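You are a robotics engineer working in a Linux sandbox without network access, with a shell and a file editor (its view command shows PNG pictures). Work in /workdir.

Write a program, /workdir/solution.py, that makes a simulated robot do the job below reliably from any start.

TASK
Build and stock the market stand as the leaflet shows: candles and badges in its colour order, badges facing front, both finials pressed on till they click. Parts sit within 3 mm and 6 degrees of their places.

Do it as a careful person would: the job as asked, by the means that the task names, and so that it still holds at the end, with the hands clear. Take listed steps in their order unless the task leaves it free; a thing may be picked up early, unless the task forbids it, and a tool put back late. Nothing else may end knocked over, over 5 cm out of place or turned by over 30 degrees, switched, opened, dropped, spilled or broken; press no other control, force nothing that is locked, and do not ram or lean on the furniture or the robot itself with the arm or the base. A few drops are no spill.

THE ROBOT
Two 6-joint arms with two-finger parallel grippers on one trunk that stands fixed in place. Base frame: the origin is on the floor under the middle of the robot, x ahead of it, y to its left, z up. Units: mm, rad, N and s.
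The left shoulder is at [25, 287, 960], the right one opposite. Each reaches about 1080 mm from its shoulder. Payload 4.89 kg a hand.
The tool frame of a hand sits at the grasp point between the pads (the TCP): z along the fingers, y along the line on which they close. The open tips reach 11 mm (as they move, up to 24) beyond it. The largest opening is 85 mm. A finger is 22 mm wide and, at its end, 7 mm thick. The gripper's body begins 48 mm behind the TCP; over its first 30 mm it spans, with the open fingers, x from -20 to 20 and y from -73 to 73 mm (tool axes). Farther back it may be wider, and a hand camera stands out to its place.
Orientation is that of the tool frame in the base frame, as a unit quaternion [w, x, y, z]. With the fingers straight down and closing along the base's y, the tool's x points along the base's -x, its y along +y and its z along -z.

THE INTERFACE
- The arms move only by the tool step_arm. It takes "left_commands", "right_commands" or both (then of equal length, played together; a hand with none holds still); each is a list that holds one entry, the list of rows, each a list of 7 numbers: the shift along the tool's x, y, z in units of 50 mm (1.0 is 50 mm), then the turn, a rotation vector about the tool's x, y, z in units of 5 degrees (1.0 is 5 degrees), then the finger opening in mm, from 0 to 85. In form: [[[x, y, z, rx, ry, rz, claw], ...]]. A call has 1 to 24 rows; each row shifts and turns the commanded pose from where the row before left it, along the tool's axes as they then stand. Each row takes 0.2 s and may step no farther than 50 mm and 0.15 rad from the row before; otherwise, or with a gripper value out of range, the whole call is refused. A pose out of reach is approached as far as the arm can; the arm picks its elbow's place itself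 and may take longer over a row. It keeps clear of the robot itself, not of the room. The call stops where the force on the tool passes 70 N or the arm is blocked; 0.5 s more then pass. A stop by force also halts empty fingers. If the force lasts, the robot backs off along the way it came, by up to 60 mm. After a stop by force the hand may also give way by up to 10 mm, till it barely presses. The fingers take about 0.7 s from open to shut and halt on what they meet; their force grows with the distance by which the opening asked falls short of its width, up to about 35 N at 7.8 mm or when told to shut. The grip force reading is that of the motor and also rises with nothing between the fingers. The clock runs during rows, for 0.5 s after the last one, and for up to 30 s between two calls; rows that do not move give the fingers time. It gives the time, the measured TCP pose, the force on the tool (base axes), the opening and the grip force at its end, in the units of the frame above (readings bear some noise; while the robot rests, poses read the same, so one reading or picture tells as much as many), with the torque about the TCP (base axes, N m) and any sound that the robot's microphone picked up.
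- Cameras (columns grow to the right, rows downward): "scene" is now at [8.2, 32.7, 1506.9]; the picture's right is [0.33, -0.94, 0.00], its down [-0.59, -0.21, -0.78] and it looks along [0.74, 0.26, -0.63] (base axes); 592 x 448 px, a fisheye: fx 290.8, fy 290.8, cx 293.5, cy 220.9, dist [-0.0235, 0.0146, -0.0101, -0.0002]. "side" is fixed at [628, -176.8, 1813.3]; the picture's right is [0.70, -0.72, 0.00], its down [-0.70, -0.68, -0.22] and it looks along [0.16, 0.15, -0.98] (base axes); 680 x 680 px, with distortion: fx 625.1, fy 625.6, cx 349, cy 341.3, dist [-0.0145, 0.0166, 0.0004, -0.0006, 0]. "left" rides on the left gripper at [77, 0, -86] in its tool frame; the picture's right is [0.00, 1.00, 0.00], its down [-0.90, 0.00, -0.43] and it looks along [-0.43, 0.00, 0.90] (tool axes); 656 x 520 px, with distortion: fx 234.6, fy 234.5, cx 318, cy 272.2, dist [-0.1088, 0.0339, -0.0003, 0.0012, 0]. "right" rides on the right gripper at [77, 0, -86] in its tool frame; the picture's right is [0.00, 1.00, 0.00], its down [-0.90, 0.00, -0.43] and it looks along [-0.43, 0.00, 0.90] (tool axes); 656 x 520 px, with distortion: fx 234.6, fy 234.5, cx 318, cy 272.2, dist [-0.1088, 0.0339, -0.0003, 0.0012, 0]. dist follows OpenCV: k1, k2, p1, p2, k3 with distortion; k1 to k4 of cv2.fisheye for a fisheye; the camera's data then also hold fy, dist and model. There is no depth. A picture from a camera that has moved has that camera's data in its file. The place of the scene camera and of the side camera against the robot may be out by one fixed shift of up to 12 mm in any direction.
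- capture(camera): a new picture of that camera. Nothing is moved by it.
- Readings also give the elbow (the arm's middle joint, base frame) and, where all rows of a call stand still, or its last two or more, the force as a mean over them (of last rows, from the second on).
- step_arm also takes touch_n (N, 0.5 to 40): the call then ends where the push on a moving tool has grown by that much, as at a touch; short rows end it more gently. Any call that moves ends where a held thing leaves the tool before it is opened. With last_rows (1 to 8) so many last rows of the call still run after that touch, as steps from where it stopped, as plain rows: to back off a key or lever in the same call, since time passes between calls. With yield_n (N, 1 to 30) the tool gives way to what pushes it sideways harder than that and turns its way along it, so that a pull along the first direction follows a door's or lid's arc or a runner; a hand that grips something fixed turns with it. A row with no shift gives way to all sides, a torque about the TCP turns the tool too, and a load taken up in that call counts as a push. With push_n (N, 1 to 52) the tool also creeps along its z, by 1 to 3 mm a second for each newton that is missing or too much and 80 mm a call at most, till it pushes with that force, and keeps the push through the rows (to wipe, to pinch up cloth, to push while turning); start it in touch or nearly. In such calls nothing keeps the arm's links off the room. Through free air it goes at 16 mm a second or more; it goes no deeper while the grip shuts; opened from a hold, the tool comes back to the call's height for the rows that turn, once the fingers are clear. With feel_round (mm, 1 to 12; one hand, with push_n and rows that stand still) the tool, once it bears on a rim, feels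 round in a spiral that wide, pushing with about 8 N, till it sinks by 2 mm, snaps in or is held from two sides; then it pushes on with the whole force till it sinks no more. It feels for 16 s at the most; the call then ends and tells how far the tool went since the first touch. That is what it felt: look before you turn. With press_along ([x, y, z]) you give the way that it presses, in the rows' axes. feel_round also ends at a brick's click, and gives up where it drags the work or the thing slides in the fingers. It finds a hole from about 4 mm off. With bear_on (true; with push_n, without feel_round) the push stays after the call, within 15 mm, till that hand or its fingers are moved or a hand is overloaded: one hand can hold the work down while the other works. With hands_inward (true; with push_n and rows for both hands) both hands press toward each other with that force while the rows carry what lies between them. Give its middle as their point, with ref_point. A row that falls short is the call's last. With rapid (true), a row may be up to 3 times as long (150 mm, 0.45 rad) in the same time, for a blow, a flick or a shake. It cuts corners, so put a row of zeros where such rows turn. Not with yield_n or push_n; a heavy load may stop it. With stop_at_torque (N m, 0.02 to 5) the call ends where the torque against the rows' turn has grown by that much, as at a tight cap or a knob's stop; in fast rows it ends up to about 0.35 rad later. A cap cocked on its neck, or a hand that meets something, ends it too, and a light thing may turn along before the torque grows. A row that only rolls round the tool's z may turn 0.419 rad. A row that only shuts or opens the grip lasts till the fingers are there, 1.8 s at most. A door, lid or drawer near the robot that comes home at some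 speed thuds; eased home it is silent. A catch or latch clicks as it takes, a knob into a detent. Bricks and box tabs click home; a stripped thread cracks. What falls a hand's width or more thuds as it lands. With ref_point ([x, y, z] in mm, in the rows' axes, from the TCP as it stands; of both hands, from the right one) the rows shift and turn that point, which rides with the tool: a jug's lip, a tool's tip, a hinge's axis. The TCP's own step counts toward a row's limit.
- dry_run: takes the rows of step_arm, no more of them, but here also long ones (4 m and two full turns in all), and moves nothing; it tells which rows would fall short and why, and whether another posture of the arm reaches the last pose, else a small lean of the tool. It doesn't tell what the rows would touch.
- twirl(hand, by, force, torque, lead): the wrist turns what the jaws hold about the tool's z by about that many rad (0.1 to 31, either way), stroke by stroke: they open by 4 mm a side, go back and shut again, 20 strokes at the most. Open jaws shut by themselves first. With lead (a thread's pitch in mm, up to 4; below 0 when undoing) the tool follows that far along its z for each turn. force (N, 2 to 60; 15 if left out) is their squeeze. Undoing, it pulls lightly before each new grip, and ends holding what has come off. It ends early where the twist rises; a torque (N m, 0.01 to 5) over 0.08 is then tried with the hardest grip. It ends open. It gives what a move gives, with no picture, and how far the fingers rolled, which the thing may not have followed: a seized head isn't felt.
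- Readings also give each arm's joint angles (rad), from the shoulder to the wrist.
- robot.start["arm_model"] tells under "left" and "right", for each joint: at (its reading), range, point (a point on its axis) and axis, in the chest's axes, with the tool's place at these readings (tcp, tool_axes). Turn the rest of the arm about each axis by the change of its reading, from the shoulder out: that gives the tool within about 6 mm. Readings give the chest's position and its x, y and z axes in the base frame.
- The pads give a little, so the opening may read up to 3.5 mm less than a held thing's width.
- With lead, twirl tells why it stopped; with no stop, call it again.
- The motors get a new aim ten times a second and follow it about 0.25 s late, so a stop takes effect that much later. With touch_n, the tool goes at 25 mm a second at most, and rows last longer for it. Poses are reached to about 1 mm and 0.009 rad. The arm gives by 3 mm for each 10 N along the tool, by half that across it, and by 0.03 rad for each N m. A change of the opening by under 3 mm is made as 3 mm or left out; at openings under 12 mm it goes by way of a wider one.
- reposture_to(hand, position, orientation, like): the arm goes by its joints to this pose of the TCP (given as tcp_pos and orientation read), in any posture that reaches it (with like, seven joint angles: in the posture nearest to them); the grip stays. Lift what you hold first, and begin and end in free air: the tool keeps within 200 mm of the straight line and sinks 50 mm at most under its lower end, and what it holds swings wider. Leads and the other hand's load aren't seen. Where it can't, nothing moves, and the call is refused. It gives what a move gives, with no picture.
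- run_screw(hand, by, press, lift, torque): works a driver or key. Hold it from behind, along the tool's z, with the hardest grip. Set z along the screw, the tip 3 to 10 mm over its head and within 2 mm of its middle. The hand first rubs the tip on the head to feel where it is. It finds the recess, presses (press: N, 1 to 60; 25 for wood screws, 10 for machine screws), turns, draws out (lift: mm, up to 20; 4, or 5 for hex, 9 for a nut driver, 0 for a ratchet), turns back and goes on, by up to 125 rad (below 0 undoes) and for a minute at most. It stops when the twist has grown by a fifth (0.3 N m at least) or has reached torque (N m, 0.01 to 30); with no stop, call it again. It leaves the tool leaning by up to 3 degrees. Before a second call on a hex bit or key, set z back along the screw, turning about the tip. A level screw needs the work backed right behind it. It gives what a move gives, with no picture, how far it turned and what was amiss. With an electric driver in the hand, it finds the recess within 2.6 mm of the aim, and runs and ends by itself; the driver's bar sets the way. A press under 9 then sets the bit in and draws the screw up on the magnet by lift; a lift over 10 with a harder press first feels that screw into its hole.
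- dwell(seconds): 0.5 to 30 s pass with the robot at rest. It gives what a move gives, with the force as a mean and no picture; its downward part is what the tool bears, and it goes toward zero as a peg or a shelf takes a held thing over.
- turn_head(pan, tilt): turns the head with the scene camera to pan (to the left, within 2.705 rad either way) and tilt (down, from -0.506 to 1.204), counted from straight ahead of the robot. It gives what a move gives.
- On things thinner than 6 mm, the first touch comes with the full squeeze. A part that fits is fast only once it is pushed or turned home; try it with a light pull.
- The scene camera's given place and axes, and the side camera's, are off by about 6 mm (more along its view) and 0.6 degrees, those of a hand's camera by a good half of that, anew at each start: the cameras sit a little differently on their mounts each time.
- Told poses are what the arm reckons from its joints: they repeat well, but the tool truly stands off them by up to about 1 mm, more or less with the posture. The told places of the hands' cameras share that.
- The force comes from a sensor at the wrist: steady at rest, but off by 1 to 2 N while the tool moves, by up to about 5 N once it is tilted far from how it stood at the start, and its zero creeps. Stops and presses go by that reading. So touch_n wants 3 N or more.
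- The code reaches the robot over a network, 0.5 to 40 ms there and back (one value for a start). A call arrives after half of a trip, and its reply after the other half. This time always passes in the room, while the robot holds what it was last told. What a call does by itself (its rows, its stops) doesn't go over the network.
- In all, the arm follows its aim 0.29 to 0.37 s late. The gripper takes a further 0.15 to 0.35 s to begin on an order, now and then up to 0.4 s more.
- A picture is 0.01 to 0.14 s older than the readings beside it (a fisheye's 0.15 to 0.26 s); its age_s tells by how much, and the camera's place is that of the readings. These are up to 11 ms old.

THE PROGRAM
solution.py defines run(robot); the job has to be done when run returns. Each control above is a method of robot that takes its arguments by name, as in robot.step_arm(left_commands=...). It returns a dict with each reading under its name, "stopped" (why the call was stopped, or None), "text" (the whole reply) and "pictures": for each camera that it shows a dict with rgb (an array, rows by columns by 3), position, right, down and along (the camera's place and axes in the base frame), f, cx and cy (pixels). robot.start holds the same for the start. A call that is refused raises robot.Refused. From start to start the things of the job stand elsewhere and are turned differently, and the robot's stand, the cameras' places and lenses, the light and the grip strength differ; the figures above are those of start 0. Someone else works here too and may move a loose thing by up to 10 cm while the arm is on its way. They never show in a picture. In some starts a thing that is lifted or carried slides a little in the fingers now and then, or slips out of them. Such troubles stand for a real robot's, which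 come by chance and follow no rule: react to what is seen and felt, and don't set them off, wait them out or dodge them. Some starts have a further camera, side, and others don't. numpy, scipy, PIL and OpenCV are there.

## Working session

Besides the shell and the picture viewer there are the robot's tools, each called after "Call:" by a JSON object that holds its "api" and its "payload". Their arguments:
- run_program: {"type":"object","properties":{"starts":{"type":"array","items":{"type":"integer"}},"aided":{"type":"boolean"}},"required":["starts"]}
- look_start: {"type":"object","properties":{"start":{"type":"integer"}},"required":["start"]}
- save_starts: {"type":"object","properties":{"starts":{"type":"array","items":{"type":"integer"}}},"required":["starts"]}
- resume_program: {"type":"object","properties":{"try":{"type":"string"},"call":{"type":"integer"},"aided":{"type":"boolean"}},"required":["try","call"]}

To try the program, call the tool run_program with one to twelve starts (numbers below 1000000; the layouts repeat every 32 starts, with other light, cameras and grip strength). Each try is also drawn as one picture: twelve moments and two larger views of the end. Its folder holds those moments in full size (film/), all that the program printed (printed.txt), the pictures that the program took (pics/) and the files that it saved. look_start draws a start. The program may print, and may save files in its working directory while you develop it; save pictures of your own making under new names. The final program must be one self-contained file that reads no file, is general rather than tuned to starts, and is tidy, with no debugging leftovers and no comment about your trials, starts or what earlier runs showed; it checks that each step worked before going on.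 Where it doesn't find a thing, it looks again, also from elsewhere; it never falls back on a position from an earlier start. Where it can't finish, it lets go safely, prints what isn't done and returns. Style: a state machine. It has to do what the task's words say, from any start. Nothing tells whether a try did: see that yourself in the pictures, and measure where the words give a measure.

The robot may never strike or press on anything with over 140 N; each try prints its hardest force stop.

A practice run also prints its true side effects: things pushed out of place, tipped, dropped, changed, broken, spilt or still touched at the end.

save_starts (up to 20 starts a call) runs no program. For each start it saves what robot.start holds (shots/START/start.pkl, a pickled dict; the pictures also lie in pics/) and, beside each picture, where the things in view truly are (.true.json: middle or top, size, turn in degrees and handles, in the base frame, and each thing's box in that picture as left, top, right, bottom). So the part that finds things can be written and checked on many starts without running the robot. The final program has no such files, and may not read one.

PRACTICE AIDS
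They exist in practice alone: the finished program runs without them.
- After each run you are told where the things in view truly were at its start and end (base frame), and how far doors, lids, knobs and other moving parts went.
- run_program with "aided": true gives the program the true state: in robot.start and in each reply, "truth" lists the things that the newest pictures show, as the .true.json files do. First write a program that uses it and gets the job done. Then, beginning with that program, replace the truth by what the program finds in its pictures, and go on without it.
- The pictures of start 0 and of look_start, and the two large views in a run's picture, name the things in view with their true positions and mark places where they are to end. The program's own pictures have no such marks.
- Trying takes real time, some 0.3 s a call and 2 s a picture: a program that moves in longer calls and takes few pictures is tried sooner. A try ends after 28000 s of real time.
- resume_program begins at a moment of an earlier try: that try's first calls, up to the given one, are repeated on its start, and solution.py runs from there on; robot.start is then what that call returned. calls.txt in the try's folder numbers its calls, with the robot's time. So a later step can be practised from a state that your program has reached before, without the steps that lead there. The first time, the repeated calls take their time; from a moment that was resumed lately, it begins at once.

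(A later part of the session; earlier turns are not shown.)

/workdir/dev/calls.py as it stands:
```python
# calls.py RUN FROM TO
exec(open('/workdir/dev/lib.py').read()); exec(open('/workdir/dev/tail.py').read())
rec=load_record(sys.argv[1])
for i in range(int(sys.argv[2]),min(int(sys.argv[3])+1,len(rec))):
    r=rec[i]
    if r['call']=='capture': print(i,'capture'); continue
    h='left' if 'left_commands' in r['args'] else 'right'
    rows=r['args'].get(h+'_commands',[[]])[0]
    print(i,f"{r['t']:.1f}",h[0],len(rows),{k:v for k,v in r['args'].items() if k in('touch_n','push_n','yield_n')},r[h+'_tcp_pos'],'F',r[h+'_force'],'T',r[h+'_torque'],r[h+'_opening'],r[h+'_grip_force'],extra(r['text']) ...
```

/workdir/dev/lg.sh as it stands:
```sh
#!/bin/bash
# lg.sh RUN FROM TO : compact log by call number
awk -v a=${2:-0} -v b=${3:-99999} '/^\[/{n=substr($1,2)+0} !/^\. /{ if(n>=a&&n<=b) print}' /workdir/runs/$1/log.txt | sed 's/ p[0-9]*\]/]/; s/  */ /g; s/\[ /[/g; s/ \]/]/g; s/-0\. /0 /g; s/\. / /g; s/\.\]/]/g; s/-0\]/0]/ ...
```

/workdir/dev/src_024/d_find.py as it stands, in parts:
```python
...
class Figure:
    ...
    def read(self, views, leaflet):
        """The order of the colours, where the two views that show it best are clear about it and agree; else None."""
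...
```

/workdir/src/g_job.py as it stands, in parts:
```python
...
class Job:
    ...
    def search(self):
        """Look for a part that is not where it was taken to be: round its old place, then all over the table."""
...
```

```bash
cd /workdir && bash dev/lg.sh 027_start217 30 75 | cut -c1-200; python dev/calls.py 027_start217 38 54 | cut -c1-200; echo; bash dev/lg.sh 027_start213 405 560 | cut -c1-170 | head -70
```

```text
[36 51s] calibrate [738.8 122.3 740] 142.38 [(0.96), (1.0), (0.99), (1.0), (0.98), (0.98), (0.8), (1.0), (1.0), (0.98)]
[36 51s] find candle shelf 0.85 [800.8 480.8 755.8] -0.1 0.3 0.97
[36 51s] find badge shelf 0.99 [800.7 390.6 755.9] -0.1 0.3 0.94
[36 51s] find sign 0.99 [801 315.7 755.6] -0.1 0.3 1.0
[36 51s] rack [800.8 480.8 755.8] 0.98
[36 51s] rack [800.7 390.6 755.9] 0.96
[36 51s] rack [801 315.7 755.6] 1.0
[36 51s] area [576 1276 -512 696]
[36 51s] figure 0.37 0.99 0.13 ['blue', 'orange', 'purple', 'green']
[36 51s] figure 0.3 0.98 0.12 ['blue', 'orange', 'purple', 'green']
[36 51s] figure 0.4 1.0 0.28 ['yellow', 'purple', 'green', 'red']
[36 51s] figure 0.39 1.0 0.27 ['yellow', 'purple', 'green', 'red']
[36 51s] slide to [738.8 102.3 740] -98 left 18.5
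[46 79s] grasp 20.0 [-1.5 2.2 0.5] [0.6 1.2 -0.9]
[48 93s] slid None [1 0.2 1.7] 24.0 [0.5 -0.4 -1.1]
[50 95s] > stopped in row 2 (left hand): the force on the tool passed its limit at 70 N (the readings are from after the stop)
[53 99s] again base [757.4 99.1 740] -106.2 [-0.1 16.4 0 0 0 -7.4] 1 1.0
[53 99s] slide to [677.4 99.1 740] -86 left 11.3
[59 106s] spot [1.2 0 0 0 0 -0.6] 0.15 (26, 168) 0.72
[59 106s] TROUBLE descend the base is not where it was
[69 119s] again base [786.7 88.3 740] -107.0 [0.4 30.8 0 0 0 -0.2] 3 0.94
[69 119s] slide to [686.7 88.3 740] -87 left 11.7
38 71.2 l 13 {} [627.8, 207.0, 950.7] F [0.3, -0.7, -0.2] T [0.13, 0.04, -0.01] 23.2 0.0  
39 72.1 l 1 {} [628.3, 208.0, 920.4] F [0.1, 0.1, -0.4] T [-0.01, 0.01, 0.01] 23.2 0.2  
40 capture
41 74.0 l 5 {} [626.6, 206.9, 803.3] F [0.4, -0.2, 0.2] T [0.05, 0.07, 0.02] 23.2 0.2  
42 75.5 l 1 {'touch_n': 6} [627.6, 207.2, 785.1] F [-0.3, -0.1, 0.0] T [0.04, -0.04, 0.01] 23.2 0.1  
43 capture
44 76.5 l 1 {'touch_n': 4} [626.3, 207.1, 782.1] F [-0.1, -0.3, -0.3] T [0.06, 0.0, 0.0] 23.2 0.2  
45 77.6 l 2 {'touch_n': 4} [628.2, 207.2, 779.6] F [0.0, 0.6, 0.0] T [-0.08, 0.02, 0.0] 23.2 0.0  
46 79.1 l 1 {} [627.7, 207.0, 779.4] F [-1.5, 2.8, 0.5] T [-0.05, 0.04, 0.01] 20.0 23.1  
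47 86.1 l 21 {'touch_n': 25} [608.4, 58.4, 779.4] F [0.6, -1.5, 0.2] T [-0.04, 0.0, -0.52] 22.7 23.7  
48 92.9 l 21 {'touch_n': 25} [719.1, -36.6, 780.5] F [1.0, 0.2, 1.7] T [0.06, -0.04, -0.66] 24.0 23.1  
49 94.5 l 1 {} [719.7, -35.5, 780.9] F [0.4, 2.4, -0.8] T [0.06, -0.06, -0.09] 23.7 1.6  
50 95.4 l 3 {} [719.1, -35.9, 783.0] F [-0.6, -0.2, 0.9] T [0.1, 0.0, 0.01] 22.7 0.3 stopped in row 2 (left hand): the force on the tool passed i STOP
51 97.2 l 5 {} [718.5, -36.1, 980.1] F [-0.1, 0.3, -1.1] T [-0.05, -0.01, 0.0] 22.7 0.1  
52 98.7 l 4 {} [782.0, 101.9, 980.2] F [0.7, -1.0, -0.1] T [0.16, 0.06, 0.05] 22.7 0.1  
53 capture
54 101.8 l 5 {} [795.4, 232.9, 979.6] F [0.3, -0.3, -0.3] T [0.06, 0.04, -0.01] 22.7 0.1  

[405 599s] verify [0.1 0 -0.6 0.2 0.2 0] (41, 43) 1.0
[405 599s] == amber post right [0 16 0] 0.1 base
[414 612s] grasp 13.9 [0.4 0.1 -0.3] [-0.2 0.6 0.3]
[416 616s] > heard: thud | stopped in row 5 (right hand): the held thing left the tool
[416 616s] TROUBLE bring the part slipped out of the fingers
[421 622s] again base [751.9 -20 740] -8.2 [0 -0.4 0 0 0 -0.1] 1 0.94
[423 625s] again tray [843 -258.1 740] -89.2 [0.8 -0.3 0 0 0 0] 1 1.0
[434 640s] search [956.4 -226.7 984.9] 0.11 (1, 57)
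[466 690s] TROUBLE search the part is not to be seen
[469 700s] again base [751.8 -20.2 740] -8.2 [-0.1 -0.2 0 0 0 0] 1 0.97
[472 704s] again tray [842.7 -257.8 740] -89.1 [-0.3 -0.3 0 0 0 0.1] 1 1.0
[483 719s] search [954.7 -227.5 984.9] 0.04 (2, 60)
[490 735s] found [773.8 -74.9 756.3] [-1 -0.1 0.2] [0 0.9 0.3]
[490 735s] == amber post right [0 16 0] 0.2 base
[499 757s] grasp 13.9 [0.1 0 -0.1] [0.4 0.7 -0.2]
[503 764s] sight part [0.1 0.3 -0.6 0.1 0.2 0] (55, 60) root [0.1 0.4 0] 0.83
[505 766s] sight part [-0.7 -0.3 0.7 -0.1 -0.2 0] (54, 59) root [-0.1 0.2 0] 0.86
[507 771s] sink 8 [0.7 4.7 12.6] TOUCH [0.9 1.1 0.7]
[508 771s] sight part [0.1 0 1.2 0 0.1 0] (56, 59) root [0 0.1 0.1] 0.8
[508 771s] gauge [0.6 0 -1.3 0.1 -0.1 0] off [1.2 4.6 11 0.4 0 0.3] (55, 59)
[512 778s] sink 9 [0.6 -0.2 -0.2] [0.2 -0.1 7.6]
[518 784s] verify [0.1 0 -0.5 0.1 -0.5 0] (119, 124) 1.0
[518 784s] TROUBLE nudge no grip reaches both the part and its place
[521 817s] again base [751.9 -20 740] -8.2 [0 -0.2 0 0 0 0] 1 0.98
[523 819s] again tray [843 -258.1 740] -89.1 [0.8 -0.2 0 0 0 0] 1 1.0
[530 829s] search [773.9 -74.6 757] 0.1 (4, 104)
```

```bash
cd /workdir && for f in runs/0{15,17,19,23,27}_*/log.txt; do grep -A6 " slid " $f | grep " slid \|again base" | sed 's/  */ /g; s/\[ /[/g' | awk -v f=${f:5:12} '/slid/{s=$0; next} s{print f, s, "->", $0; s=""}'; done | python -c "
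import sys,re
for l in sys.stdin:
    m=re.search(r'\] ([\d.]+) \[',l); v=re.findall(r'\[([^\]]*)\]',l)[-1].split()
    print(l[:12],m.group(1),v[-1],end=' | ')
"; echo; bash dev/lg.sh 027_start213 530 930 | grep -v again | cut -c1-150 | head -50; grep -n "state\|nudge" runs/027_start213/log.txt | sed -n '/\[5[3-9][0-9] /p' | head
```

```text
015_start152 23.2 -6.2 | 015_start152 20.1 0.3 | 015_start153 20.7 -0.6 | 015_start154 20.4 -0.6 | 015_start155 20.0 0.3 | 015_start156 20.4 0.6 | 015_start156 19.9 0.3 | 015_start157 22.6 -4.5 | 017_start160 21.3 2.2 | 017_start160 20.0 0.1 | 017_start163 22.8 5.6 | 017_start164 22.9 5.6 | 017_start165 19.9 -0.3 | 017_start166 22.8 5.7 | 017_start167 20.4 -0.1 | 019_start181 20.5 0.2 | 019_start184 22.8 -5. | 019_start184 20.0 0.2 | 019_start185 20.4 0. | 019_start186 23.2 -5.8 | 019_start187 19.9 0.2 | 019_start188 20.0 -0. | 019_start188 22.8 -5.3 | 019_start189 20.4 -0.1 | 019_start190 20.1 -0.1 | 019_start191 20.5 -0.2 | 023_start192 20.4 0.2 | 023_start195 20.0 -0. | 023_start196 20.5 -0. | 023_start197 20.0 0.1 | 023_start198 22.8 4.2 | 023_start199 20.4 0.1 | 027_start201 19.9 0.1 | 027_start204 20.0 0.1 | 027_start208 23.2 -6. | 027_start208 19.9 -0.4 | 027_start208 20.3 0.5 | 027_start213 20.4 0.3 | 027_start216 20.3 -0.3 | 027_start217 24.0 -7.4 | 027_start217 20.0 0.4 | 027_start218 20.3 -0.2 | 027_start219 19.9 0.3 | 027_start224 22.0 2.8 | 027_start224 20.0 0.2 | 
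[530 829s] search [773.9 -74.6 757] 0.1 (4, 104)
[563 881s] TROUBLE search the part is not to be seen
[575 911s] search [772.8 -77.5 756.4] 0.03 (17, 121)
[599 945s] TROUBLE search the part is not to be seen
[611 968s] search [780.5 -85.6 757.3] 0.06 (33, 149)
[643 1019s] TROUBLE search the part is not to be seen
[655 1048s] search [782.1 -85.9 757.2] 0.06 (32, 163)
[688 1102s] found [783.3 -83.2 767.4] [-1 0 0.1] [0 -1 0.1]
[692 1138s] nudge right [68 24 0] [68 24 0] [-15.7 6.5 0] False [0.4 -0.4 0.1] [0.2 -0.3 1.6]
[695 1142s] TROUBLE nudge no grip reaches both the part and its place
[708 1159s] search [768.9 -73.5 768.8] 0.24 (11, 90)
[741 1210s] TROUBLE search the part is not to be seen
[753 1241s] search [769.1 -71.9 769.1] 0.17 (8, 58)
[777 1275s] TROUBLE search the part is not to be seen
[789 1298s] search [769.1 -71.6 769.2] 0.0 (8, 57)
[822 1351s] TROUBLE search the part is not to be seen
[834 1382s] search [768.8 -71.7 769.2] 0.09 (9, 57)
[867 1433s] TROUBLE search the part is not to be seen
[879 1460s] search [768.6 -71.7 769.2] 0.09 (13, 58)
[911 1510s] found [788.6 -77.4 759.3] [-0.9 -0.1 0.3] [0.2 -0.9 0.3]
[915 1549s] nudge right [-67 -24 0] [-67 -24 0] [15.7 6.5 0] False [0 0 0] [0.4 -0.1 0.7]
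[918 1553s] TROUBLE nudge no grip reaches both the part and its place
469:. [563 881s p133] state recover
471:. [566 898s p134] state search
491:. [599 945s p145] state recover
```

```bash
cd /workdir && cat dev/pic.py | head -20; python dev/calls.py 027_start213 416 470 | grep capture | tr '\n' ' '; python dev/calls.py 027_start213 880 921 | grep capture | tr '\n' ' '; (python dev/states.py 027_start213 > /tmp/st213.log 2>&1 &)
```

```text
# pic.py RUN:CALL ... : raw pictures in a grid
import sys,pickle,glob,cv2,numpy as np
def rec(name):
    out=[]
    for path in sorted(glob.glob(f'/workdir/runs/{name}/record*.pkl')):
        with open(path,'rb') as f:
            try:
                while True: out.append(pickle.load(f))
            except EOFError: pass
    return out
ims=[];C={}
for a in sys.argv[1:]:
    r,c=a.split(':'); R=C.setdefault(r,None) or rec(r); C[r]=R; c=int(c)
    while not R[c].get('pictures') or R[c].get('call')!='capture': c-=1
    p=list(R[c]['pictures'].values())[0]; im=cv2.imdecode(np.frombuffer(p['rgb'],np.uint8),1)[:,:,::-1].copy()
    cv2.putText(im,f'{r}:{c}',(5,18),0,.6,(0,0,255),2); ims.append(im)
n=2 if len(ims)<=4 else 3
while len(ims)%n: ims.append(ims[0]*0)
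cv2.imwrite('/workdir/v/a.png',np.vstack([np.hstack(ims[i:i+n]) for i in range(0,len(ims),n)]))
421 capture 423 capture 426 capture 430 capture 434 capture 437 capture 439 capture 441 capture 446 capture 449 capture 455 capture 458 capture 461 capture 464 capture 466 capture 469 capture 884 capture 887 capture 893 capture 896 capture 899 capture 902 capture 904 capture 907 capture 909 capture 911 capture 
```

```bash
cd /workdir && python dev/pic.py 027_start213:423 027_start213:426 027_start213:437 027_start213:458 027_start213:490 027_start213:909; grep -v '#dev$' src/d_find.py | sed -n '/^def track(/,/^class Figure/p' | head -230
```

```text
def track(views, root, things):
    """Bring a thing and what it carries up to date; the share of their edges that the views bear out."""
    group = [thing for thing in things if root in thing.lineage()]
    fit(views, {thing: thing.play for thing in group}, things, (5, 3, 2))
    if agreement(views, group, things) < 0.75:
        refit(views, root, [root.pose], 3 * np.array(root.play), things, (16, 10, 6, 3, 2))
    return agreement(views, group, things)


def track_load(views, part, things, resting=False):
    """Bring the pose of a part in the fingers up to date. Unless it is resting, it may have slid and swung far.

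    The hand's own camera sees it edge-on, so a slide shows clearly only on a wide part, or in a second view.
    """
    spread = part.play
    if len(views) > 1:
        spread = np.where(part.play > 1, 4, 1) * part.play
    fit(views, {part: spread}, things, (5, 3, 2))
    telling = len(views) > 1 or np.ptp(part.shape.corners[:, 0]) > 100
    if telling and not resting and agreement(views[-1:], [part], things) < 0.8:
        down = unit(-views[0].tool[2, :3] * (1, 0, 1))
        starts = [pose(PAD_MIDDLE + slid * down) @ turn(EY, swung) @ pose(-PAD_MIDDLE) @ part.home
                  for slid in (0, 7, 14, 22, -6) for swung in (0, -7, 7, -15, 15, -26, 26)]
        refit(views, part, starts, 2 * part.play, things, (8, 4, 2))


def seek_on_rack(views, part, things):
    """Where the edges do not bear out the place of a shelf or the sign, try the next likeliest ones."""
    if agreement(views, [part], things) < 0.9:
        colours = ColourMap(views, [thing for thing in things if thing is not part])
        stances = shift(z=RACK_Z), shift(z=RACK_Z - 8)
        places = [T for stance in stances for _, T in colours.places(part.shape.marks, stance, HALF_TURN, 5)]
        refit(views, part, places, ON_RACK, things, (12, 8, 4, 2))
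        refit(views, part, [part.pose @ shift(x) for x in (-30, -15, 15, 30)], ON_RACK, things, (12, 8, 4, 2))


def seek_moved(views, root, things):
    """Fit the base or the tray, with what it carries, from the likeliest places near where it was."""
    group = [thing for thing in things if root in thing.lineage()]
    marks = [(carry(inverse(root.pose) @ thing.world(), point), colour, weight)
             for thing in group for point, colour, weight in thing.shape.marks]
    others = [thing for thing in things if thing not in group]
    colours = ColourMap(views, others, around(root.pose[:2, 3], 330))
    found = colours.places(marks, shift(z=TABLE_Z), yaw_of(root.pose) + np.arange(-60, 61, 2.0), 5)
    refit(views, root, [T for _, T in found], ON_TABLE, things, (12, 8, 4, 2))


class Stain:
    """Where a view has a part's colour over the table: above 0 yes, below 0 no, 0 where that cannot be told."""

    SPAN, GRAIN = 1.8, 0.009        # of the undistorted picture, in tangents

    def __init__(self, view, part, things):
        self.back = inverse(view.eye)
        rays = 1500 * level_grid((-self.SPAN, self.SPAN), (-self.SPAN, self.SPAN), self.GRAIN, 1.0)
        far, eye = carry(view.eye, rays.reshape(-1, 3)), view.eye[:3, 3]
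        shade = TELLING.get(part.colour, part.colour)
        own = is_colour(view.colours(view.lens(rays)), shade).ravel()
        alike = [thing.solid(view) for thing in things if thing is not part
                 and (TELLING.get(thing.colour, thing.colour) == shade or thing.kind == "leaflet")]
        votes = np.where(own & hidden(eye, far, [TABLE], 0, 0), 1.0, -0.5) * view.shows(far)
        votes[own] *= ~hidden(eye, far[own], alike, 2, 0)
        self.votes = np.float32(votes.reshape(rays.shape[:2]))
        self.blur(2.0)

    def blur(self, width):
        self.soft = cv2.GaussianBlur(self.votes, (0, 0), width)

    def at(self, points):
        """The votes at points, and where these are in the picture."""
        local = carry(self.back, points)
        cells = (local[..., :2] / np.maximum(local[..., 2:], 1) + self.SPAN) / self.GRAIN + 0.5
        cells = np.clip(cells, 0, len(self.soft) - 1)
        return self.soft[cells[..., 0].astype(int), cells[..., 1].astype(int)], cells

    def cover(self, bodies):
        """For each body of points, how much more of the picture it covers with the colour than without."""
        votes, cells = self.at(bodies)
        cells = cells - cells.mean(1, keepdims=True)
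        return votes.mean(1) * np.abs(np.linalg.det(cells.transpose(0, 2, 1) @ cells)) ** 0.3


def poses_by_colour(views, part, things, area):
    """Resting poses in which a part accounts for most of its colour in the views, the best first.

    They are found by a random search uphill.
    """
    stains, chance = [Stain(view, part, things) for view in views], np.random.default_rng(len(views))
    body = part.shape.body[:64] - part.shape.middle
    agility = 8 / np.sqrt((body ** 2).mean(0).sum() - (body ** 2).mean(0) + 200)      # rad about each of its axes
    grid = level_grid(*area, 7.0, TABLE_Z + 300).reshape(-1, 3)
    grounds = np.full(len(grid), TABLE_Z + 20)
    for thing in things:
        if thing is not part and thing.kind != "leaflet":
            corners = carry(thing.world(), thing.shape.corners)
            over = ((grid > corners.min(0) - 30) & (grid < corners.max(0) + 30))[:, :2].all(1)
            grounds[over] = np.maximum(grounds[over], min(corners[:, 2].max(), TABLE_Z + 110))
    nearest = cKDTree(grid[:, :2])

    def settled(middles, turns):
        """The middles, moved so that the part neither floats nor sinks into the table, and their scores."""
        points = middles[:, None] + body @ turns.transpose(0, 2, 1)
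        lowest, (off, i) = points[..., 2].min(1), nearest.query(middles[:, :2])
        drop = (np.clip(lowest, TABLE_Z, grounds[i] + 4) - lowest)[:, None] * EZ
        return middles + drop, sum(stain.cover(points + drop[:, None]) for stain in stains) - 1e6 * (off > 7)

    reach, heights = np.abs(body).max(), TABLE_Z + np.arange(4, 160, 10)
    spots = np.vstack([(grid * (1, 1, 0) + z * EZ)[z < grounds + min(reach, 50)] for z in heights])
    votes = np.array([stain.at(spots)[0] for stain in stains])
    spots = spots[np.argsort(-(np.sqrt(votes + 0.51) * (votes != 0)).sum(0))[:int(30 + 12 * reach)]]
    turns = Rotation.random(6000, chance).as_matrix()
    middles, scores = settled(chance.choice(spots, 6000), turns)
    for size in np.geomspace(1.0, 0.06, 24):
        best = np.argsort(-scores)[:int(60 + 200 * size)]
        for stain in stains:
            stain.blur(0.4 + 1.3 * size)
        steps = chance.normal(0, size, (10, len(best), 6)) * np.linspace(0, 1, 10)[:, None, None]
        swings = Rotation.from_rotvec((steps[..., 3:] * agility).reshape(-1, 3)).as_matrix()
        turns = (turns[best] @ swings.reshape(10, -1, 3, 3)).reshape(-1, 3, 3)
        middles, scores = settled((middles[best] + 12 * steps[..., :3]).reshape(-1, 3), turns)
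        kept = scores.reshape(10, -1).argmax(0) * len(best) + np.arange(len(best))
        middles, turns, scores = middles[kept], turns[kept], scores[kept]
    return [pose(middles[i], turns[i]) @ pose(-part.shape.middle) for i in np.argsort(-scores)]


def turned_over(part, T, turns):
    """A part's poses after each of the turns about its middle."""
    return [T @ pose(part.shape.middle) @ each @ pose(-part.shape.middle) for each in turns]


def levelled(part, T):
    """A part's pose, set square on the ground where it very nearly is so; a round part gets a level y."""
    if part.shape.rounds:
        T = T @ turn(EZ, np.degrees(np.arctan2(-T[2, 1], -T[2, 0])))
    up = T[2, :3]
    swing = np.cross(np.eye(3)[np.abs(up).argmax()] * np.sign(up[np.abs(up).argmax()]), up)
    if np.linalg.norm(swing) * np.ptp(part.shape.corners, axis=0).max() > (4 if part.kind == "finial" else 3):
        return T
    return turned_over(part, T, [pose(axes=spin(swing))])[0]


def likely_poses(views, part, things, area):
    """Where a lost part may be: where its colour is, straight under where it was, or shifted on the level."""
    middle, places = pose(part.shape.middle), []
    for T in poses_by_colour(views, part, things, area):
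        if all(distance(T @ middle, other @ middle) > 6 or abs(T[:3, 2] @ other[:3, 2]) < 0.97 for other in places):
            places.append(T)
    flips = [np.eye(4)] + [turn(axis, 180) for axis in np.eye(3)[:1 if part.shape.rounds else 3]]
    starts = [start for T in places[:3] for start in turned_over(part, T, flips)]
    starts += [at_height(part.world(), z) for z in (TABLE_Z + 3, RACK_Z)]
    if part.shape.marks:
        colours = ColourMap(views, [thing for thing in things if thing is not part], area)
        yaws = [0] if part.shape.rounds else HALF_TURN
        starts += [T for z in (TABLE_Z, RACK_Z) for _, T in colours.places(part.shape.marks, shift(z=z), yaws, 2)]
    return starts


def faces_rightly(views, badge):
    """Whether the views from behind a badge show its colour in its middle, and those from the front its button."""
    ring, score = carry(badge.world() @ shift(0, -2, 28.5) @ turn(EX, 90), 10.5 * np.array(compass(12))), 0.0
    for view in views:
        coloured = is_colour(view.colours(view.pixels(ring)), badge.colour)
        score += unit(view.eye[:3, 3] - ring[0]) @ badge.world()[:3, 1] * (view.shows(ring) @ (coloured - 0.5))
    return score > 0


def is_plausible(views, part, things):
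    """Whether the views bear out a loose part's pose; a tall one does not stand on its tip."""
    if part.kind in ("candle", "post") and lean_of(part.pose) > 150:
        return False
    needed = 0.7 if part.colour == "cream" else 0.38        # paper and glare are cream too, so edges have to tell
    return (presence(views, part, things) > 0.5 and agreement(views, [part], things) > needed
            and (part.kind != "badge" or faces_rightly(views, part)))


def best_fit(views, part, starts, last, things):
    """The best pose that a loose part's fit reaches from the starts; None where the views bear out none."""
    found = []
    for start in starts:
        part.lay(start)
        for view in views:
            view.wobble = np.zeros(6)
        fit(views, {part: (4, 4, 4, 20, 20, 1) if part.kind == "finial" else ANYHOW}, things, (8, 5, 3, 2))
        # Of two poses that look alike, the likelier has turned over less and has its foot nearer to the old place.
        doubt = lean_of(inverse(last) @ part.pose) / 30 + np.hypot(*(part.pose - last)[:2, 3]) / 25
        if is_plausible(views, part, things):
            found.append((merit(views, [part], things) - doubt, part.pose))
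    return max(found, key=lambda one: one[0])[1] if found else None


def seek_part(views, part, last, things, area):
    """Find a part, last known at the pose last, however it lies in an area; False where the views do not show it."""
    T = best_fit(views, part, likely_poses(views, part, things, area), last, things)
    if T is not None and part.kind == "finial":
        turns = [turn(EZ, yaw) @ turn(EY, lean) for lean in (45, 90, 135) for yaw in range(0, 360, 45)]
        T = best_fit(views, part, turned_over(part, T, [np.eye(4), turn(EY, 180)] + turns), last, things)
    part.lay(last if T is None else T, LOOSE)
    return T is not None
```

View /workdir/v/a.png

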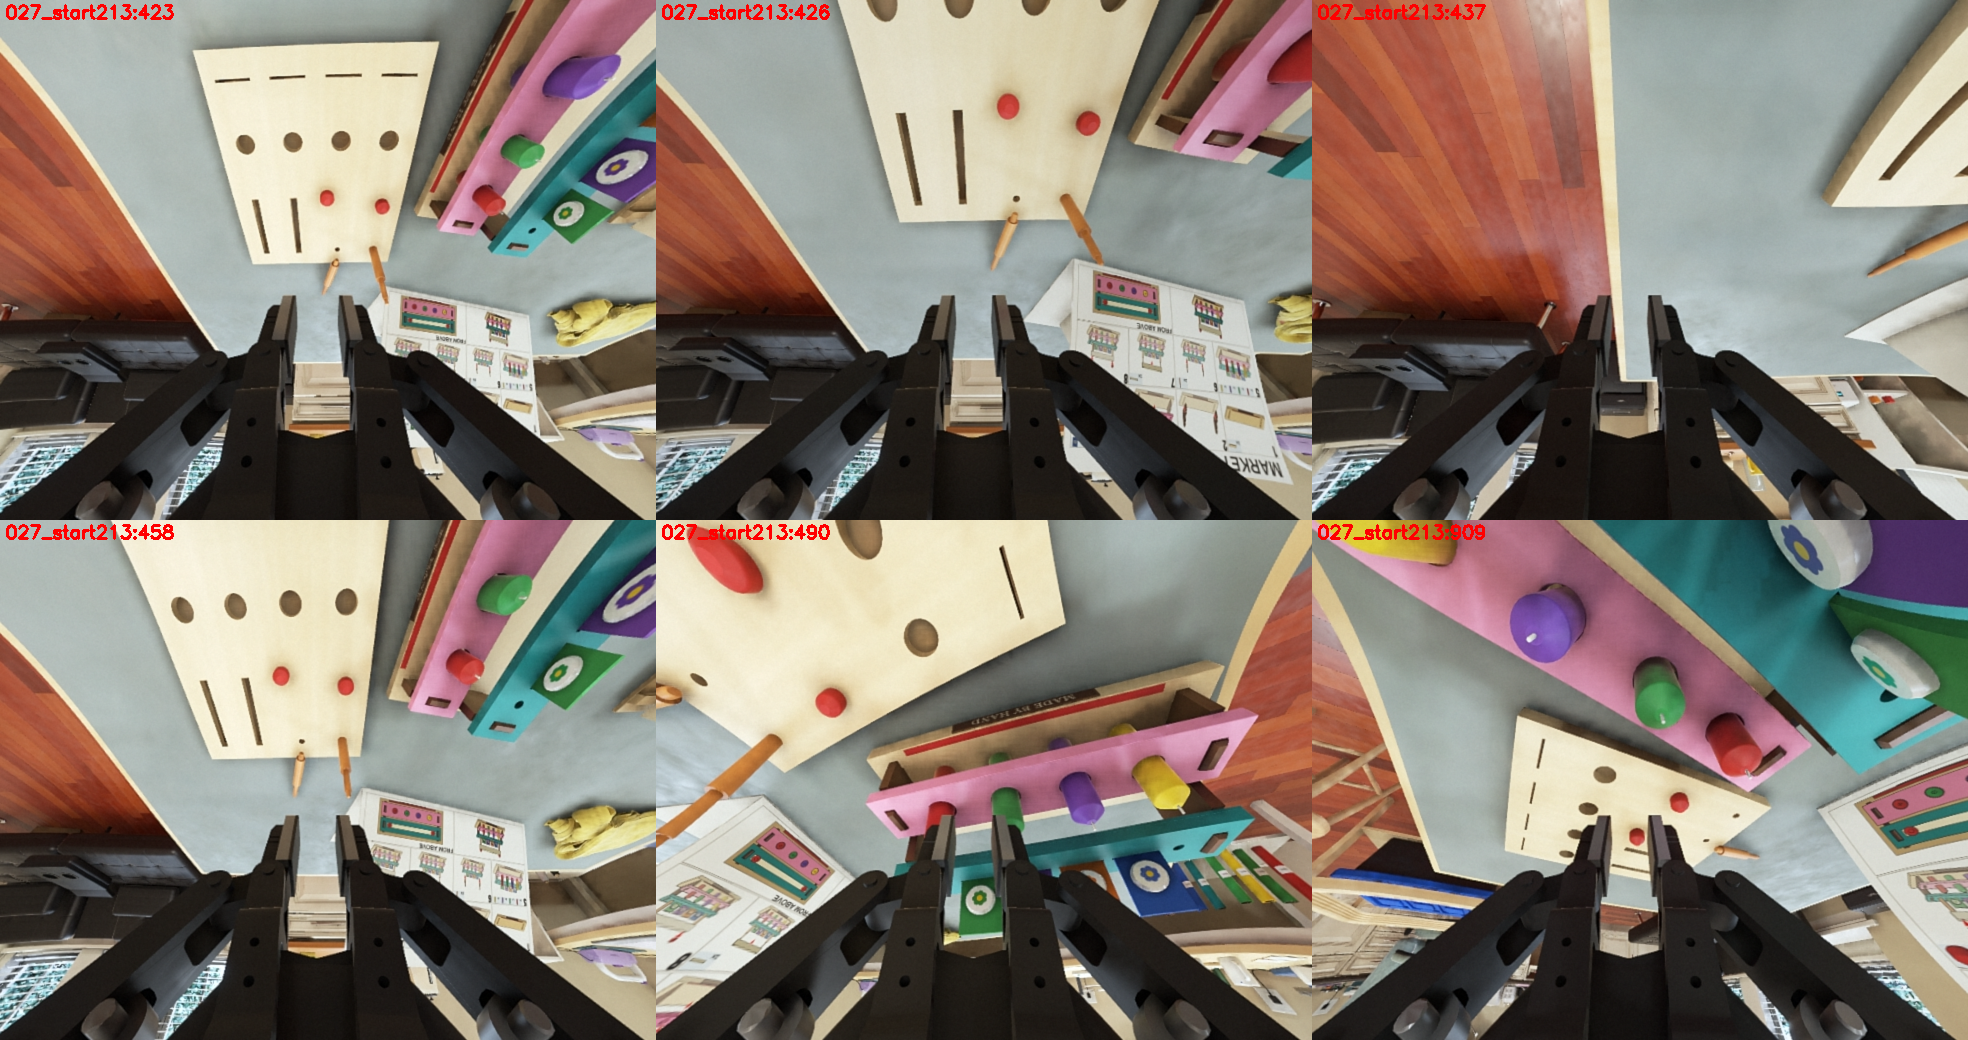

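```bash
cd /workdir && grep -v '#dev$' src/d_find.py | sed -n '1,/^class Figure/p' | head -125; grep -n "def colours" -A12 src/c_fit.py; grep -n "gain" src/*.py | head; cat /tmp/st213.log; ls dev/st | grep 027
```

```text
# ---------------------------------------------------------------------------
# Finding things on the table
# ---------------------------------------------------------------------------

WORK_AREA = ((520.0, 1280.0), (-640.0, 700.0))
CELL = 4.0
FULL_TURN, HALF_TURN = np.arange(-180, 180, 3.0), np.arange(-90, 90, 2.0)
TELLING = {"cream": "white", "amber": "bright amber", "orange": "bright amber"}       # shades that no wood has


class ColourMap:
    """What some views say about the colours on level planes over the table: 1 yes, -1 no, 0 not seen."""

    def __init__(self, views, known=(), area=WORK_AREA):
        self.views, self.area = views, area
        self.solids = {view: [thing.solid(view) for thing in known] for view in views}
        self.levels, self.layers = {}, {}

    def level(self, z):
        if z not in self.levels:
            points = level_grid(*self.area, CELL, z)
            flat, self.levels[z] = points.reshape(-1, 3), []
            for view in self.views:
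                seen = view.shows(flat)
                seen[seen] = ~hidden(view.eye[:3, 3], flat[seen], self.solids[view], 2.0, 6.0)
                self.levels[z].append((seen.reshape(points.shape[:2]), view.colours(view.pixels(points))))
        return self.levels[z]

    def layer(self, z, colour):
        z = TABLE_Z + 6.0 * round((z - TABLE_Z) / 6.0)
        if (z, colour) not in self.layers:
            votes = sum(seen * (2.0 * is_colour(rgb, colour) - 1) for seen, rgb in self.level(z))
            count = sum(seen.astype(float) for seen, _ in self.level(z))
            self.layers[z, colour] = np.pad((votes / np.maximum(count, 1)).astype(np.float32), 60)
        return self.layers[z, colour]

    def places(self, marks, stance, yaws, count):
        """The best level places for a thing with these marks that stands like stance: score and pose."""
        points = carry(stance, [point for point, _, _ in marks])
        layers = [self.layer(point[2], colour) for point, (_, colour, _) in zip(points, marks)]
        weights = np.array([weight for _, _, weight in marks], np.float32)
        rows, columns = np.array(layers[0].shape) - 120
        scores = np.zeros((len(yaws), rows, columns), np.float32)
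        for score, yaw in zip(scores, yaws):
            cells = np.round(carry(turn(EZ, yaw), points)[:, :2] / CELL).astype(int) + 60
            for (i, j), layer, weight in zip(cells, layers, weights / np.abs(weights).sum()):
                score += weight * layer[i:i + rows, j:j + columns]
        found = []
        for _ in range(count):
            k, i, j = np.unravel_index(scores.argmax(), scores.shape)
            place = shift(self.area[0][0] + i * CELL, self.area[1][0] + j * CELL) @ turn(EZ, yaws[k]) @ stance
            found.append((float(scores[k, i, j]), place))
            alike = np.abs((np.asarray(yaws) - yaws[k] + 180) % 360 - 180) < 20
            scores[alike, max(i - 4, 0):i + 5, max(j - 4, 0):j + 5] = -9
        return found

    def table_area(self):
        """The ranges of x and y over which the grey of the table top shows."""
        grey = cv2.medianBlur(np.uint8(self.layer(TABLE_Z, "grey")[60:-60, 60:-60] > 0), 7)
        _, labels, sizes, _ = cv2.connectedComponentsWithStats(grey)
        points = level_grid(*self.area, CELL, TABLE_Z)[labels == 1 + sizes[1:, cv2.CC_STAT_AREA].argmax()]
        return [tuple(np.percentile(points[:, i], (0.2, 99.8))) for i in (0, 1)]

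    def room_around(self, thing):
        """A function that tells how far points lie inside the free table top, were the thing not there."""
        points = level_grid(*self.area, CELL, TABLE_Z)
        own = (np.abs(carry(inverse(thing.world()), points)[..., :2]) < thing.shape.boxes[0, 3:5] + 6).all(-1)
        free = np.uint8(own | (self.layer(TABLE_Z, "grey")[60:-60, 60:-60] > 0))
        free = cv2.medianBlur(cv2.morphologyEx(free, cv2.MORPH_CLOSE, np.ones((3, 3), np.uint8)), 3)
        room = CELL * (distance_transform_edt(free) - distance_transform_edt(1 - free))

        def room_at(spots):
            cells = np.round((spots[..., :2] - points[0, 0, :2]) / CELL).astype(int)
            return room[tuple(np.moveaxis(np.clip(cells, 0, np.array(room.shape) - 1), -1, 0))]
        return room_at


def best_order(table, colours):
    """The likeliest order of the colours, its score and its lead over the next, from a table [place, colour]."""
    scores = {order: table[range(len(order)), order].sum() for order in itertools.permutations(range(len(colours)))}
    first, second = sorted(scores, key=scores.get, reverse=True)[:2]
    return [colours[i] for i in first], scores[first], scores[first] - scores[second]


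class Figure:
129:    def colours(self, uv):
130-        flat = uv.reshape(-1, 2).astype(np.float32)
131-        padded = np.zeros((-(-max(len(flat), 1) // 512) * 512, 2), np.float32)
132-        padded[:len(flat)] = flat
133-        out = cv2.remap(self.rgb, padded.reshape(-1, 512, 2), None, cv2.INTER_LINEAR,
134-                        borderMode=cv2.BORDER_REPLICATE)
135-        return out.reshape(-1, 3)[:len(flat)].reshape(*uv.shape[:-1], 3)
136-
137-
138-def hidden(eye, points, solids, grow, slack):
139-    """Which points are hidden from eye by the solids, each a pose with its boxes."""
140-    blocked = np.zeros(len(points), bool)
141-    for T, boxes in solids:
src/c_fit.py:81:            self.hand.gain = (TABLE_COLOUR / np.median(grey, 0)).astype(np.float32)
src/c_fit.py:82:        self.rgb = self.rgb * self.hand.gain
src/e_arm.py:50:        self.mount, self.gain = self.told_mount.copy(), np.ones(3, np.float32)
src/f_plan.py:41:    """The tool's pose in a part's axes, the width between the pads, and what speaks against it."""
src/g_job.py:172:    def find_again(self, root):
src/g_job.py:181:        log("again", root.kind, root.pose[:3, 3], round(yaw_of(root.pose), 1), tw(before, root.pose), len(views), round(agreement(views, [root], self.things), 2))  #dev
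src/g_job.py:311:        self.find_again(base)
src/g_job.py:401:        if plan.grip.grounded:          # fingers that miss a flat part must not shut against the ground
src/g_job.py:625:            self.find_again(step.root)
src/g_job.py:631:        self.find_again(self.base)
```

```bash
cd /workdir && grep -v '#dev$' src/c_fit.py | sed -n '1,100p'; grep -v '#dev$' src/c_fit.py | sed -n '/^def outline_errors/,$p'; cat dev/states.py; cat /tmp/st213.log; ls dev/st | grep 027
```

```text
# ---------------------------------------------------------------------------
# Pictures, and fitting shapes to their edges
# ---------------------------------------------------------------------------

EDGE_NOISE = 0.8                # pixels; generous, as neighbouring samples err together
MOUNT_SPREAD = (4.0, 0.45)      # mm and degrees by which a camera may sit off its told place
POSE_SPREAD = (0.5, 0.1)        # the same for the pose that a picture was taken from

TABLE_COLOUR = np.array([163.0, 168.0, 161.0])      # what the table top is balanced to

# Colour: hue range in degrees, saturation range, brightness range.
COLOURS = {
    "wood": ((20, 70), (0.09, 0.62), (90, 999)),
    "cream": ((-180, 180), (0.0, 0.45), (110, 999)),
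    "white": ((-180, 180), (0.0, 0.135), (196, 999)),
    "grey": ((-180, 180), (0.0, 0.11), (50, 215)),
    "dark": ((-180, 180), (0.0, 1.0), (0, 150)),
    "reddish": ((-45, 12), (0.22, 1.0), (60, 999)),
    "greenish": ((90, 200), (0.14, 1.0), (30, 999)),
    "brown": ((5, 34), (0.25, 0.9), (18, 190)),
    "amber": ((16, 40), (0.45, 1.0), (70, 999)),
    "bright amber": ((14, 40), (0.45, 1.0), (135, 999)),
    "teal": ((162, 198), (0.33, 1.0), (35, 999)),
    "pink": ((-72, -10), (0.06, 0.7), (70, 999)),
    "red": ((-14, 11), (0.45, 1.0), (45, 999)),
    "orange": ((14, 40), (0.55, 1.0), (60, 999)),
    "yellow": ((40, 64), (0.5, 1.0), (70, 999)),
    "green": ((95, 156), (0.3, 1.0), (25, 999)),
    "blue": ((204, 240), (0.4, 1.0), (30, 999)),
    "purple": ((250, 296), (0.3, 1.0), (30, 999)),
}


def hsv_of(rgb):
    hsv = cv2.cvtColor(np.asarray(rgb, np.float32).reshape(-1, 1, 3), cv2.COLOR_RGB2HSV)
    return [channel.reshape(rgb.shape[:-1]) for channel in hsv[:, 0].T]


def is_colour(rgb, name):
    hue, sat, val = hsv_of(rgb)
    (h0, h1), (s0, s1), (v0, v1) = COLOURS[name]
    return ((hue - h0) % 360 <= h1 - h0) & (sat >= s0) & (sat <= s1) & (val >= v0) & (val <= v1)


def likeness(rgb, name):
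    """From 0 to 1: how near colours are to the named one's hue, and how strong."""
    hue, sat, _ = hsv_of(rgb)
    off = (hue - np.mean(COLOURS[name][0]) + 180) % 360 - 180
    return np.exp(-(off / 24) ** 2) * np.clip((sat - 0.05) / 0.3, 0, 1)


def level_grid(xs, ys, cell, z):
    x, y = np.meshgrid(np.arange(*xs, cell), np.arange(*ys, cell), indexing="ij")
    return np.stack([x, y, np.full_like(x, z)], -1)


def camera_pose(picture):
    u, _, vt = np.linalg.svd(np.array([picture["right"], picture["down"], picture["along"]], float).T)
    return pose(picture["position"], u @ vt)


class View:
    """A hand camera's picture with the pose that it was taken from."""

    def __init__(self, hand, picture, opening):
        self.hand, self.opening = hand, opening
        self.rgb = np.asarray(picture["rgb"], np.float32)
        self.told_tool = camera_pose(picture) @ inverse(hand.told_mount)
        self.focal = np.array([picture["f"], picture.get("fy", picture["f"])], float)
        self.centre = np.array([picture["cx"], picture["cy"]], float)
        self.dist = np.r_[picture.get("dist", []), np.zeros(5)][:5]
        self.wobble = np.zeros(6)
        self.balance()

    def balance(self):
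        """Even out exposure and colour cast by the grey of the table top."""
        points = level_grid((620, 1060), (-520, 560), 10.0, TABLE_Z).reshape(-1, 3)
        seen = self.colours(self.pixels(points[self.shows(points)]))
        grey = seen[(seen.min(1) > 0.78 * seen.max(1)) & (seen[:, 1] > seen[:, 0] - 8) & (seen[:, 1] < 225)]
        if len(grey) > 300:
            self.hand.gain = (TABLE_COLOUR / np.median(grey, 0)).astype(np.float32)
        self.rgb = self.rgb * self.hand.gain

    @property
    def eye(self):
        return nudged(self.told_tool @ self.hand.mount, self.wobble)

    @property
    def tool(self):
        return self.eye @ inverse(self.hand.mount)

    def lens(self, local):
        """Pixels of points given in the camera's axes."""
        k1, k2, p1, p2, k3 = self.dist
        depth = np.maximum(local[..., 2], 1.0)
        x, y = local[..., 0] / depth, local[..., 1] / depth
        r2 = np.minimum(x * x + y * y, 3.5)
        radial = 1 + r2 * (k1 + r2 * (k2 + r2 * k3))
        bent = np.stack([x * radial + 2 * p1 * x * y + p2 * (r2 + 2 * x * x),
                         y * radial + p1 * (r2 + 2 * y * y) + 2 * p2 * x * y], -1)
def outline_errors(views, things, others):
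    """Pixels from each of the things' outline samples in sight to an edge of the pictures."""
    return np.abs([error for m in matches_of(views, things, others, 2) for error in m.errors()[0][~m.crease]])


def agreement(views, things, others):
    errors = outline_errors(views, things, others)
    return (errors < 1.2).sum() / max(len(errors), 10)


def merit(views, things, others):
    return np.maximum(1 - (outline_errors(views, things, others) / 1.3) ** 2, -0.5).sum()


def presence(views, thing, others, unseen=0.0):
    """The share of a thing's body that has its colour, as far as the views show it other than edge-on."""
    coloured = in_sight = 0.0
    for view in views:
        points = carry(thing.world(view), thing.shape.body)
        uv = view.pixels(points)
        if np.linalg.eigvalsh(np.cov(uv.T))[0] > 1.5:
            seen = view.shows(points) & ~hidden(view.eye[:3, 3], points, screens(view, thing, others), 0.0, 1.0)
            in_sight += seen.mean()
            coloured += (seen & is_colour(view.colours(uv), thing.colour)).mean()
    return coloured / in_sight if in_sight > 0.1 else unseen


def is_missing(views, thing, others):
    return presence(views, thing, others, unseen=1.0) < 0.3


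def fit(views, free, others, reaches=(6, 3, 2), calibrate=False):
    """Move things until their edges lie on those of the pictures.

    free maps each thing to the spread that its pose may have: mm along and degrees about its
    own axes. With calibrate the cameras' mounts move too.
    """
    hands = list(dict.fromkeys(view.hand for view in views)) if calibrate else []
    owners = {**free, **dict.fromkeys(views, POSE_SPREAD), **dict.fromkeys(hands, MOUNT_SPREAD)}
    column = {owner: slice(6 * i, 6 * i + 6) for i, owner in enumerate(owners)}
    spread = np.array([np.repeat(values, 6 // len(values)) for values in owners.values()], float)
    stiffness = 1 / np.maximum(np.c_[spread[:, :3], np.radians(spread[:, 3:])].ravel(), 1e-6) ** 2
    start = {thing: (thing.pose if thing.home is None else thing.home) @ pose(thing.pivot) for thing in free}

    for reach in reaches:
        matches = matches_of(views, free, others, reach)
        for cutoff in np.geomspace(reach + 1.0, max(1.2, reach / 3), 4):
            drift = np.concatenate([twist_between(start[t], t.pose @ pose(t.pivot)) for t in free]
                                   + [v.wobble for v in views] + [twist_between(h.told_mount, h.mount) for h in hands])
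            H, g = np.diag(stiffness), -stiffness * drift
            for match in matches:
                view = match.view
                error, weight, local = match.errors()
                weight = weight * np.maximum(1 - (error / cutoff) ** 2, 0) ** 2 / EDGE_NOISE ** 2
                uv = view.lens(local)
                slope = np.stack([((view.lens(local + 0.05 * e) - uv) * match.normal).sum(1) / 0.05
                                  for e in np.eye(3)], 1)
                blocks = {}
                for thing in match.thing.lineage():
                    if thing in free:
                        frame = inverse(view.eye) @ thing.world(view) @ pose(thing.pivot)
                        own = slope @ frame[:3, :3]
                        blocks[thing] = np.c_[own, np.cross(carry(inverse(frame), local), own)]
                if match.thing.holder is not view.hand:
                    for owner in (view, view.hand) if calibrate else (view,):
                        blocks[owner] = -np.c_[slope, np.cross(local, slope)]
                J, used = np.hstack(list(blocks.values())), np.r_[tuple(column[owner] for owner in blocks)]
                H[np.ix_(used, used)] += J.T @ (J * weight[:, None])
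                g[used] += J.T @ (weight * np.clip(error, -50, 50))
            step = np.linalg.solve(H, g)
            for thing in free:
                thing.pose = nudged(thing.pose @ pose(thing.pivot), step[column[thing]]) @ pose(-thing.pivot)
            for view in views:
                view.wobble = view.wobble + step[column[view]]
            for hand in hands:
                hand.mount = nudged(hand.mount, step[column[hand]])


def refit(views, lead, starts, spread, others, reaches):
    """Fit a thing, with what it carries, from other starting poses; it takes the best if that is clearly better."""
    group = [thing for thing in others if lead in thing.lineage()]
    free = {**{thing: thing.play for thing in group}, lead: spread}

    def state():
        return [thing.pose for thing in group], [view.wobble for view in views], lead.home

    def restore(poses, wobbles, home):
        lead.home = home
        for thing, T in zip(group, poses):
            thing.pose = T
        for view, wobble in zip(views, wobbles):
            view.wobble = wobble

    first = best = state()
    most = merit(views, group, others)
    most += 4 + 0.1 * abs(most)
    for start in starts:
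        restore(first[0], [np.zeros(6)] * len(views), None)
        lead.pose = start
        fit(views, free, others, reaches)
        lead.home = None if first[2] is None else lead.pose
        score = merit(views, group, others)
        if score > most:
            best, most = state(), score
    restore(*best)
    return best is not first


# states.py RUN...: replay runs with their own code; dump the world at each choose that has a loose part, and at each seek_part
import sys,pickle,os,numpy as np
for run in sys.argv[1:]:
    if os.path.exists(f'/workdir/dev/st/{run}.pkl'): continue
    G={'__name__':'sol'}; exec(compile(open(f'/workdir/runs/{run}/solution.py').read(),'sol','exec'),G)
    G['OFFLINE']=1; G['log']=lambda *a,**k:None; G['print']=lambda *a,**k:None
    V=G['View']; init=V.__init__
    def vinit(s,*a): init(s,*a); s.call=G['CLOCK']['calls']
    V.__init__=vinit
    J=G['Job']; job=G['DropJob' if G.get('DROPS') else 'Job'](G['Recorder'](None,G['load_record'](run))); out=[]
    def dump(what,part,views=()):
        T=job.things
        out.append(dict(what=what,call=G['CLOCK']['calls'],part=T.index(part),
            things=[(t.kind,t.colour,t.pose,T.index(t.parent) if t.parent else None,t.holder.name if t.holder else None,t.pivot,t.play,t.home,job.tray_places.get(t)) for t in T],
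            steps=[(str(s),s.place,T.index(s.part) if s.part else None) for s in job.steps],area=getattr(job,'area',None),
            views=[(v.call,v.hand.name,v.opening,v.wobble) for v in views],hands={h.name:(h.mount,h.gain,h.tool) for h in job.hands}))
    ch=J.choose
    def choose(s):
        if G['CLOCK']['calls']>1500: raise SystemError
        step=next((t for t in s.steps if not t.part),None)
        loose=[p for p in s.parts_for(step) if not p.parent] if step else []
        if loose or (step and s.mishaps and s.parts_for(step)): dump('choose',(loose or s.parts_for(step))[0])
        return ch(s)
    J.choose=choose; sp=G['seek_part']
    def seek(views,part,*a): dump('seek',part,views); return sp(views,part,*a)
    G['seek_part']=seek
    try: job.run()
    except SystemError as e: pass
    pickle.dump((out,job.room_at(G['level_grid'](*G['WORK_AREA'],G['CELL'],740.))),open(f'/workdir/dev/st/{run}.pkl','wb')); print(run,len(out),G['CLOCK'],flush=True)
```

```bash
cd /workdir && for i in $(seq 55); do [ -f dev/st/027_start213.pkl ] && break; sleep 10; done; cat /tmp/st213.log; cat > /tmp/am.py <<'EOF'
exec(open('/workdir/dev/st.py').read())
import glob,os
for f in sorted(glob.glob('/workdir/dev/st/*.pkl')):
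    out=pickle.load(open(f,'rb'))[0]
    print(os.path.basename(f)[:-4],[(c['call'],len(c['views']),c['things'][c['part']][1]) for c in out if c['what']=='seek' and c['things'][c['part']][1] in('amber','orange')])
EOF
python /tmp/am.py
```

```text
015_start152 [(337, 3, 'orange'), (344, 6, 'orange'), (1321, 3, 'amber'), (1330, 6, 'amber')]
015_start153 [(339, 3, 'orange'), (346, 6, 'orange'), (1084, 3, 'amber'), (1093, 6, 'amber')]
015_start154 [(300, 3, 'orange'), (309, 6, 'orange'), (322, 3, 'orange'), (329, 6, 'orange'), (347, 3, 'orange'), (372, 7, 'orange'), (379, 10, 'orange'), (1149, 3, 'amber'), (1156, 6, 'amber'), (1198, 3, 'amber'), (1205, 6, 'amber'), (1223, 3, 'amber'), (1230, 6, 'amber'), (1249, 3, 'amber'), (1256, 6, 'amber'), (1275, 3, 'amber'), (1282, 6, 'amber'), (1301, 3, 'amber'), (1308, 6, 'amber'), (1326, 3, 'amber'), (1333, 6, 'amber'), (1352, 3, 'amber'), (1359, 6, 'amber'), (1378, 3, 'amber'), (1385, 6, 'amber'), (1405, 3, 'amber'), (1412, 6, 'amber')]
015_start155 [(354, 3, 'orange'), (361, 6, 'orange')]
015_start156 [(486, 3, 'orange'), (493, 6, 'orange'), (1172, 3, 'amber'), (1183, 6, 'amber')]
015_start157 [(446, 3, 'orange'), (453, 6, 'orange'), (1149, 3, 'amber'), (1160, 6, 'amber'), (1189, 3, 'amber'), (1196, 6, 'amber')]
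017_start161 [(325, 3, 'orange'), (349, 7, 'orange'), (356, 10, 'orange')]
017_start162 [(246, 3, 'orange'), (253, 6, 'orange')]
017_start163 []
017_start164 [(300, 3, 'orange'), (307, 6, 'orange')]
019_start188 [(483, 3, 'amber'), (493, 6, 'amber')]
019_start189 []
023_start192 [(500, 3, 'amber'), (510, 6, 'amber'), (520, 3, 'amber'), (530, 6, 'amber'), (549, 3, 'amber'), (557, 6, 'amber')]
023_start194 [(488, 3, 'amber'), (499, 6, 'amber')]
023_start195 [(472, 3, 'amber'), (479, 6, 'amber')]
023_start197 [(480, 3, 'amber'), (489, 6, 'amber')]
023_start198 [(574, 3, 'amber'), (583, 6, 'amber')]
023_start199 [(545, 3, 'amber'), (556, 6, 'amber')]
```

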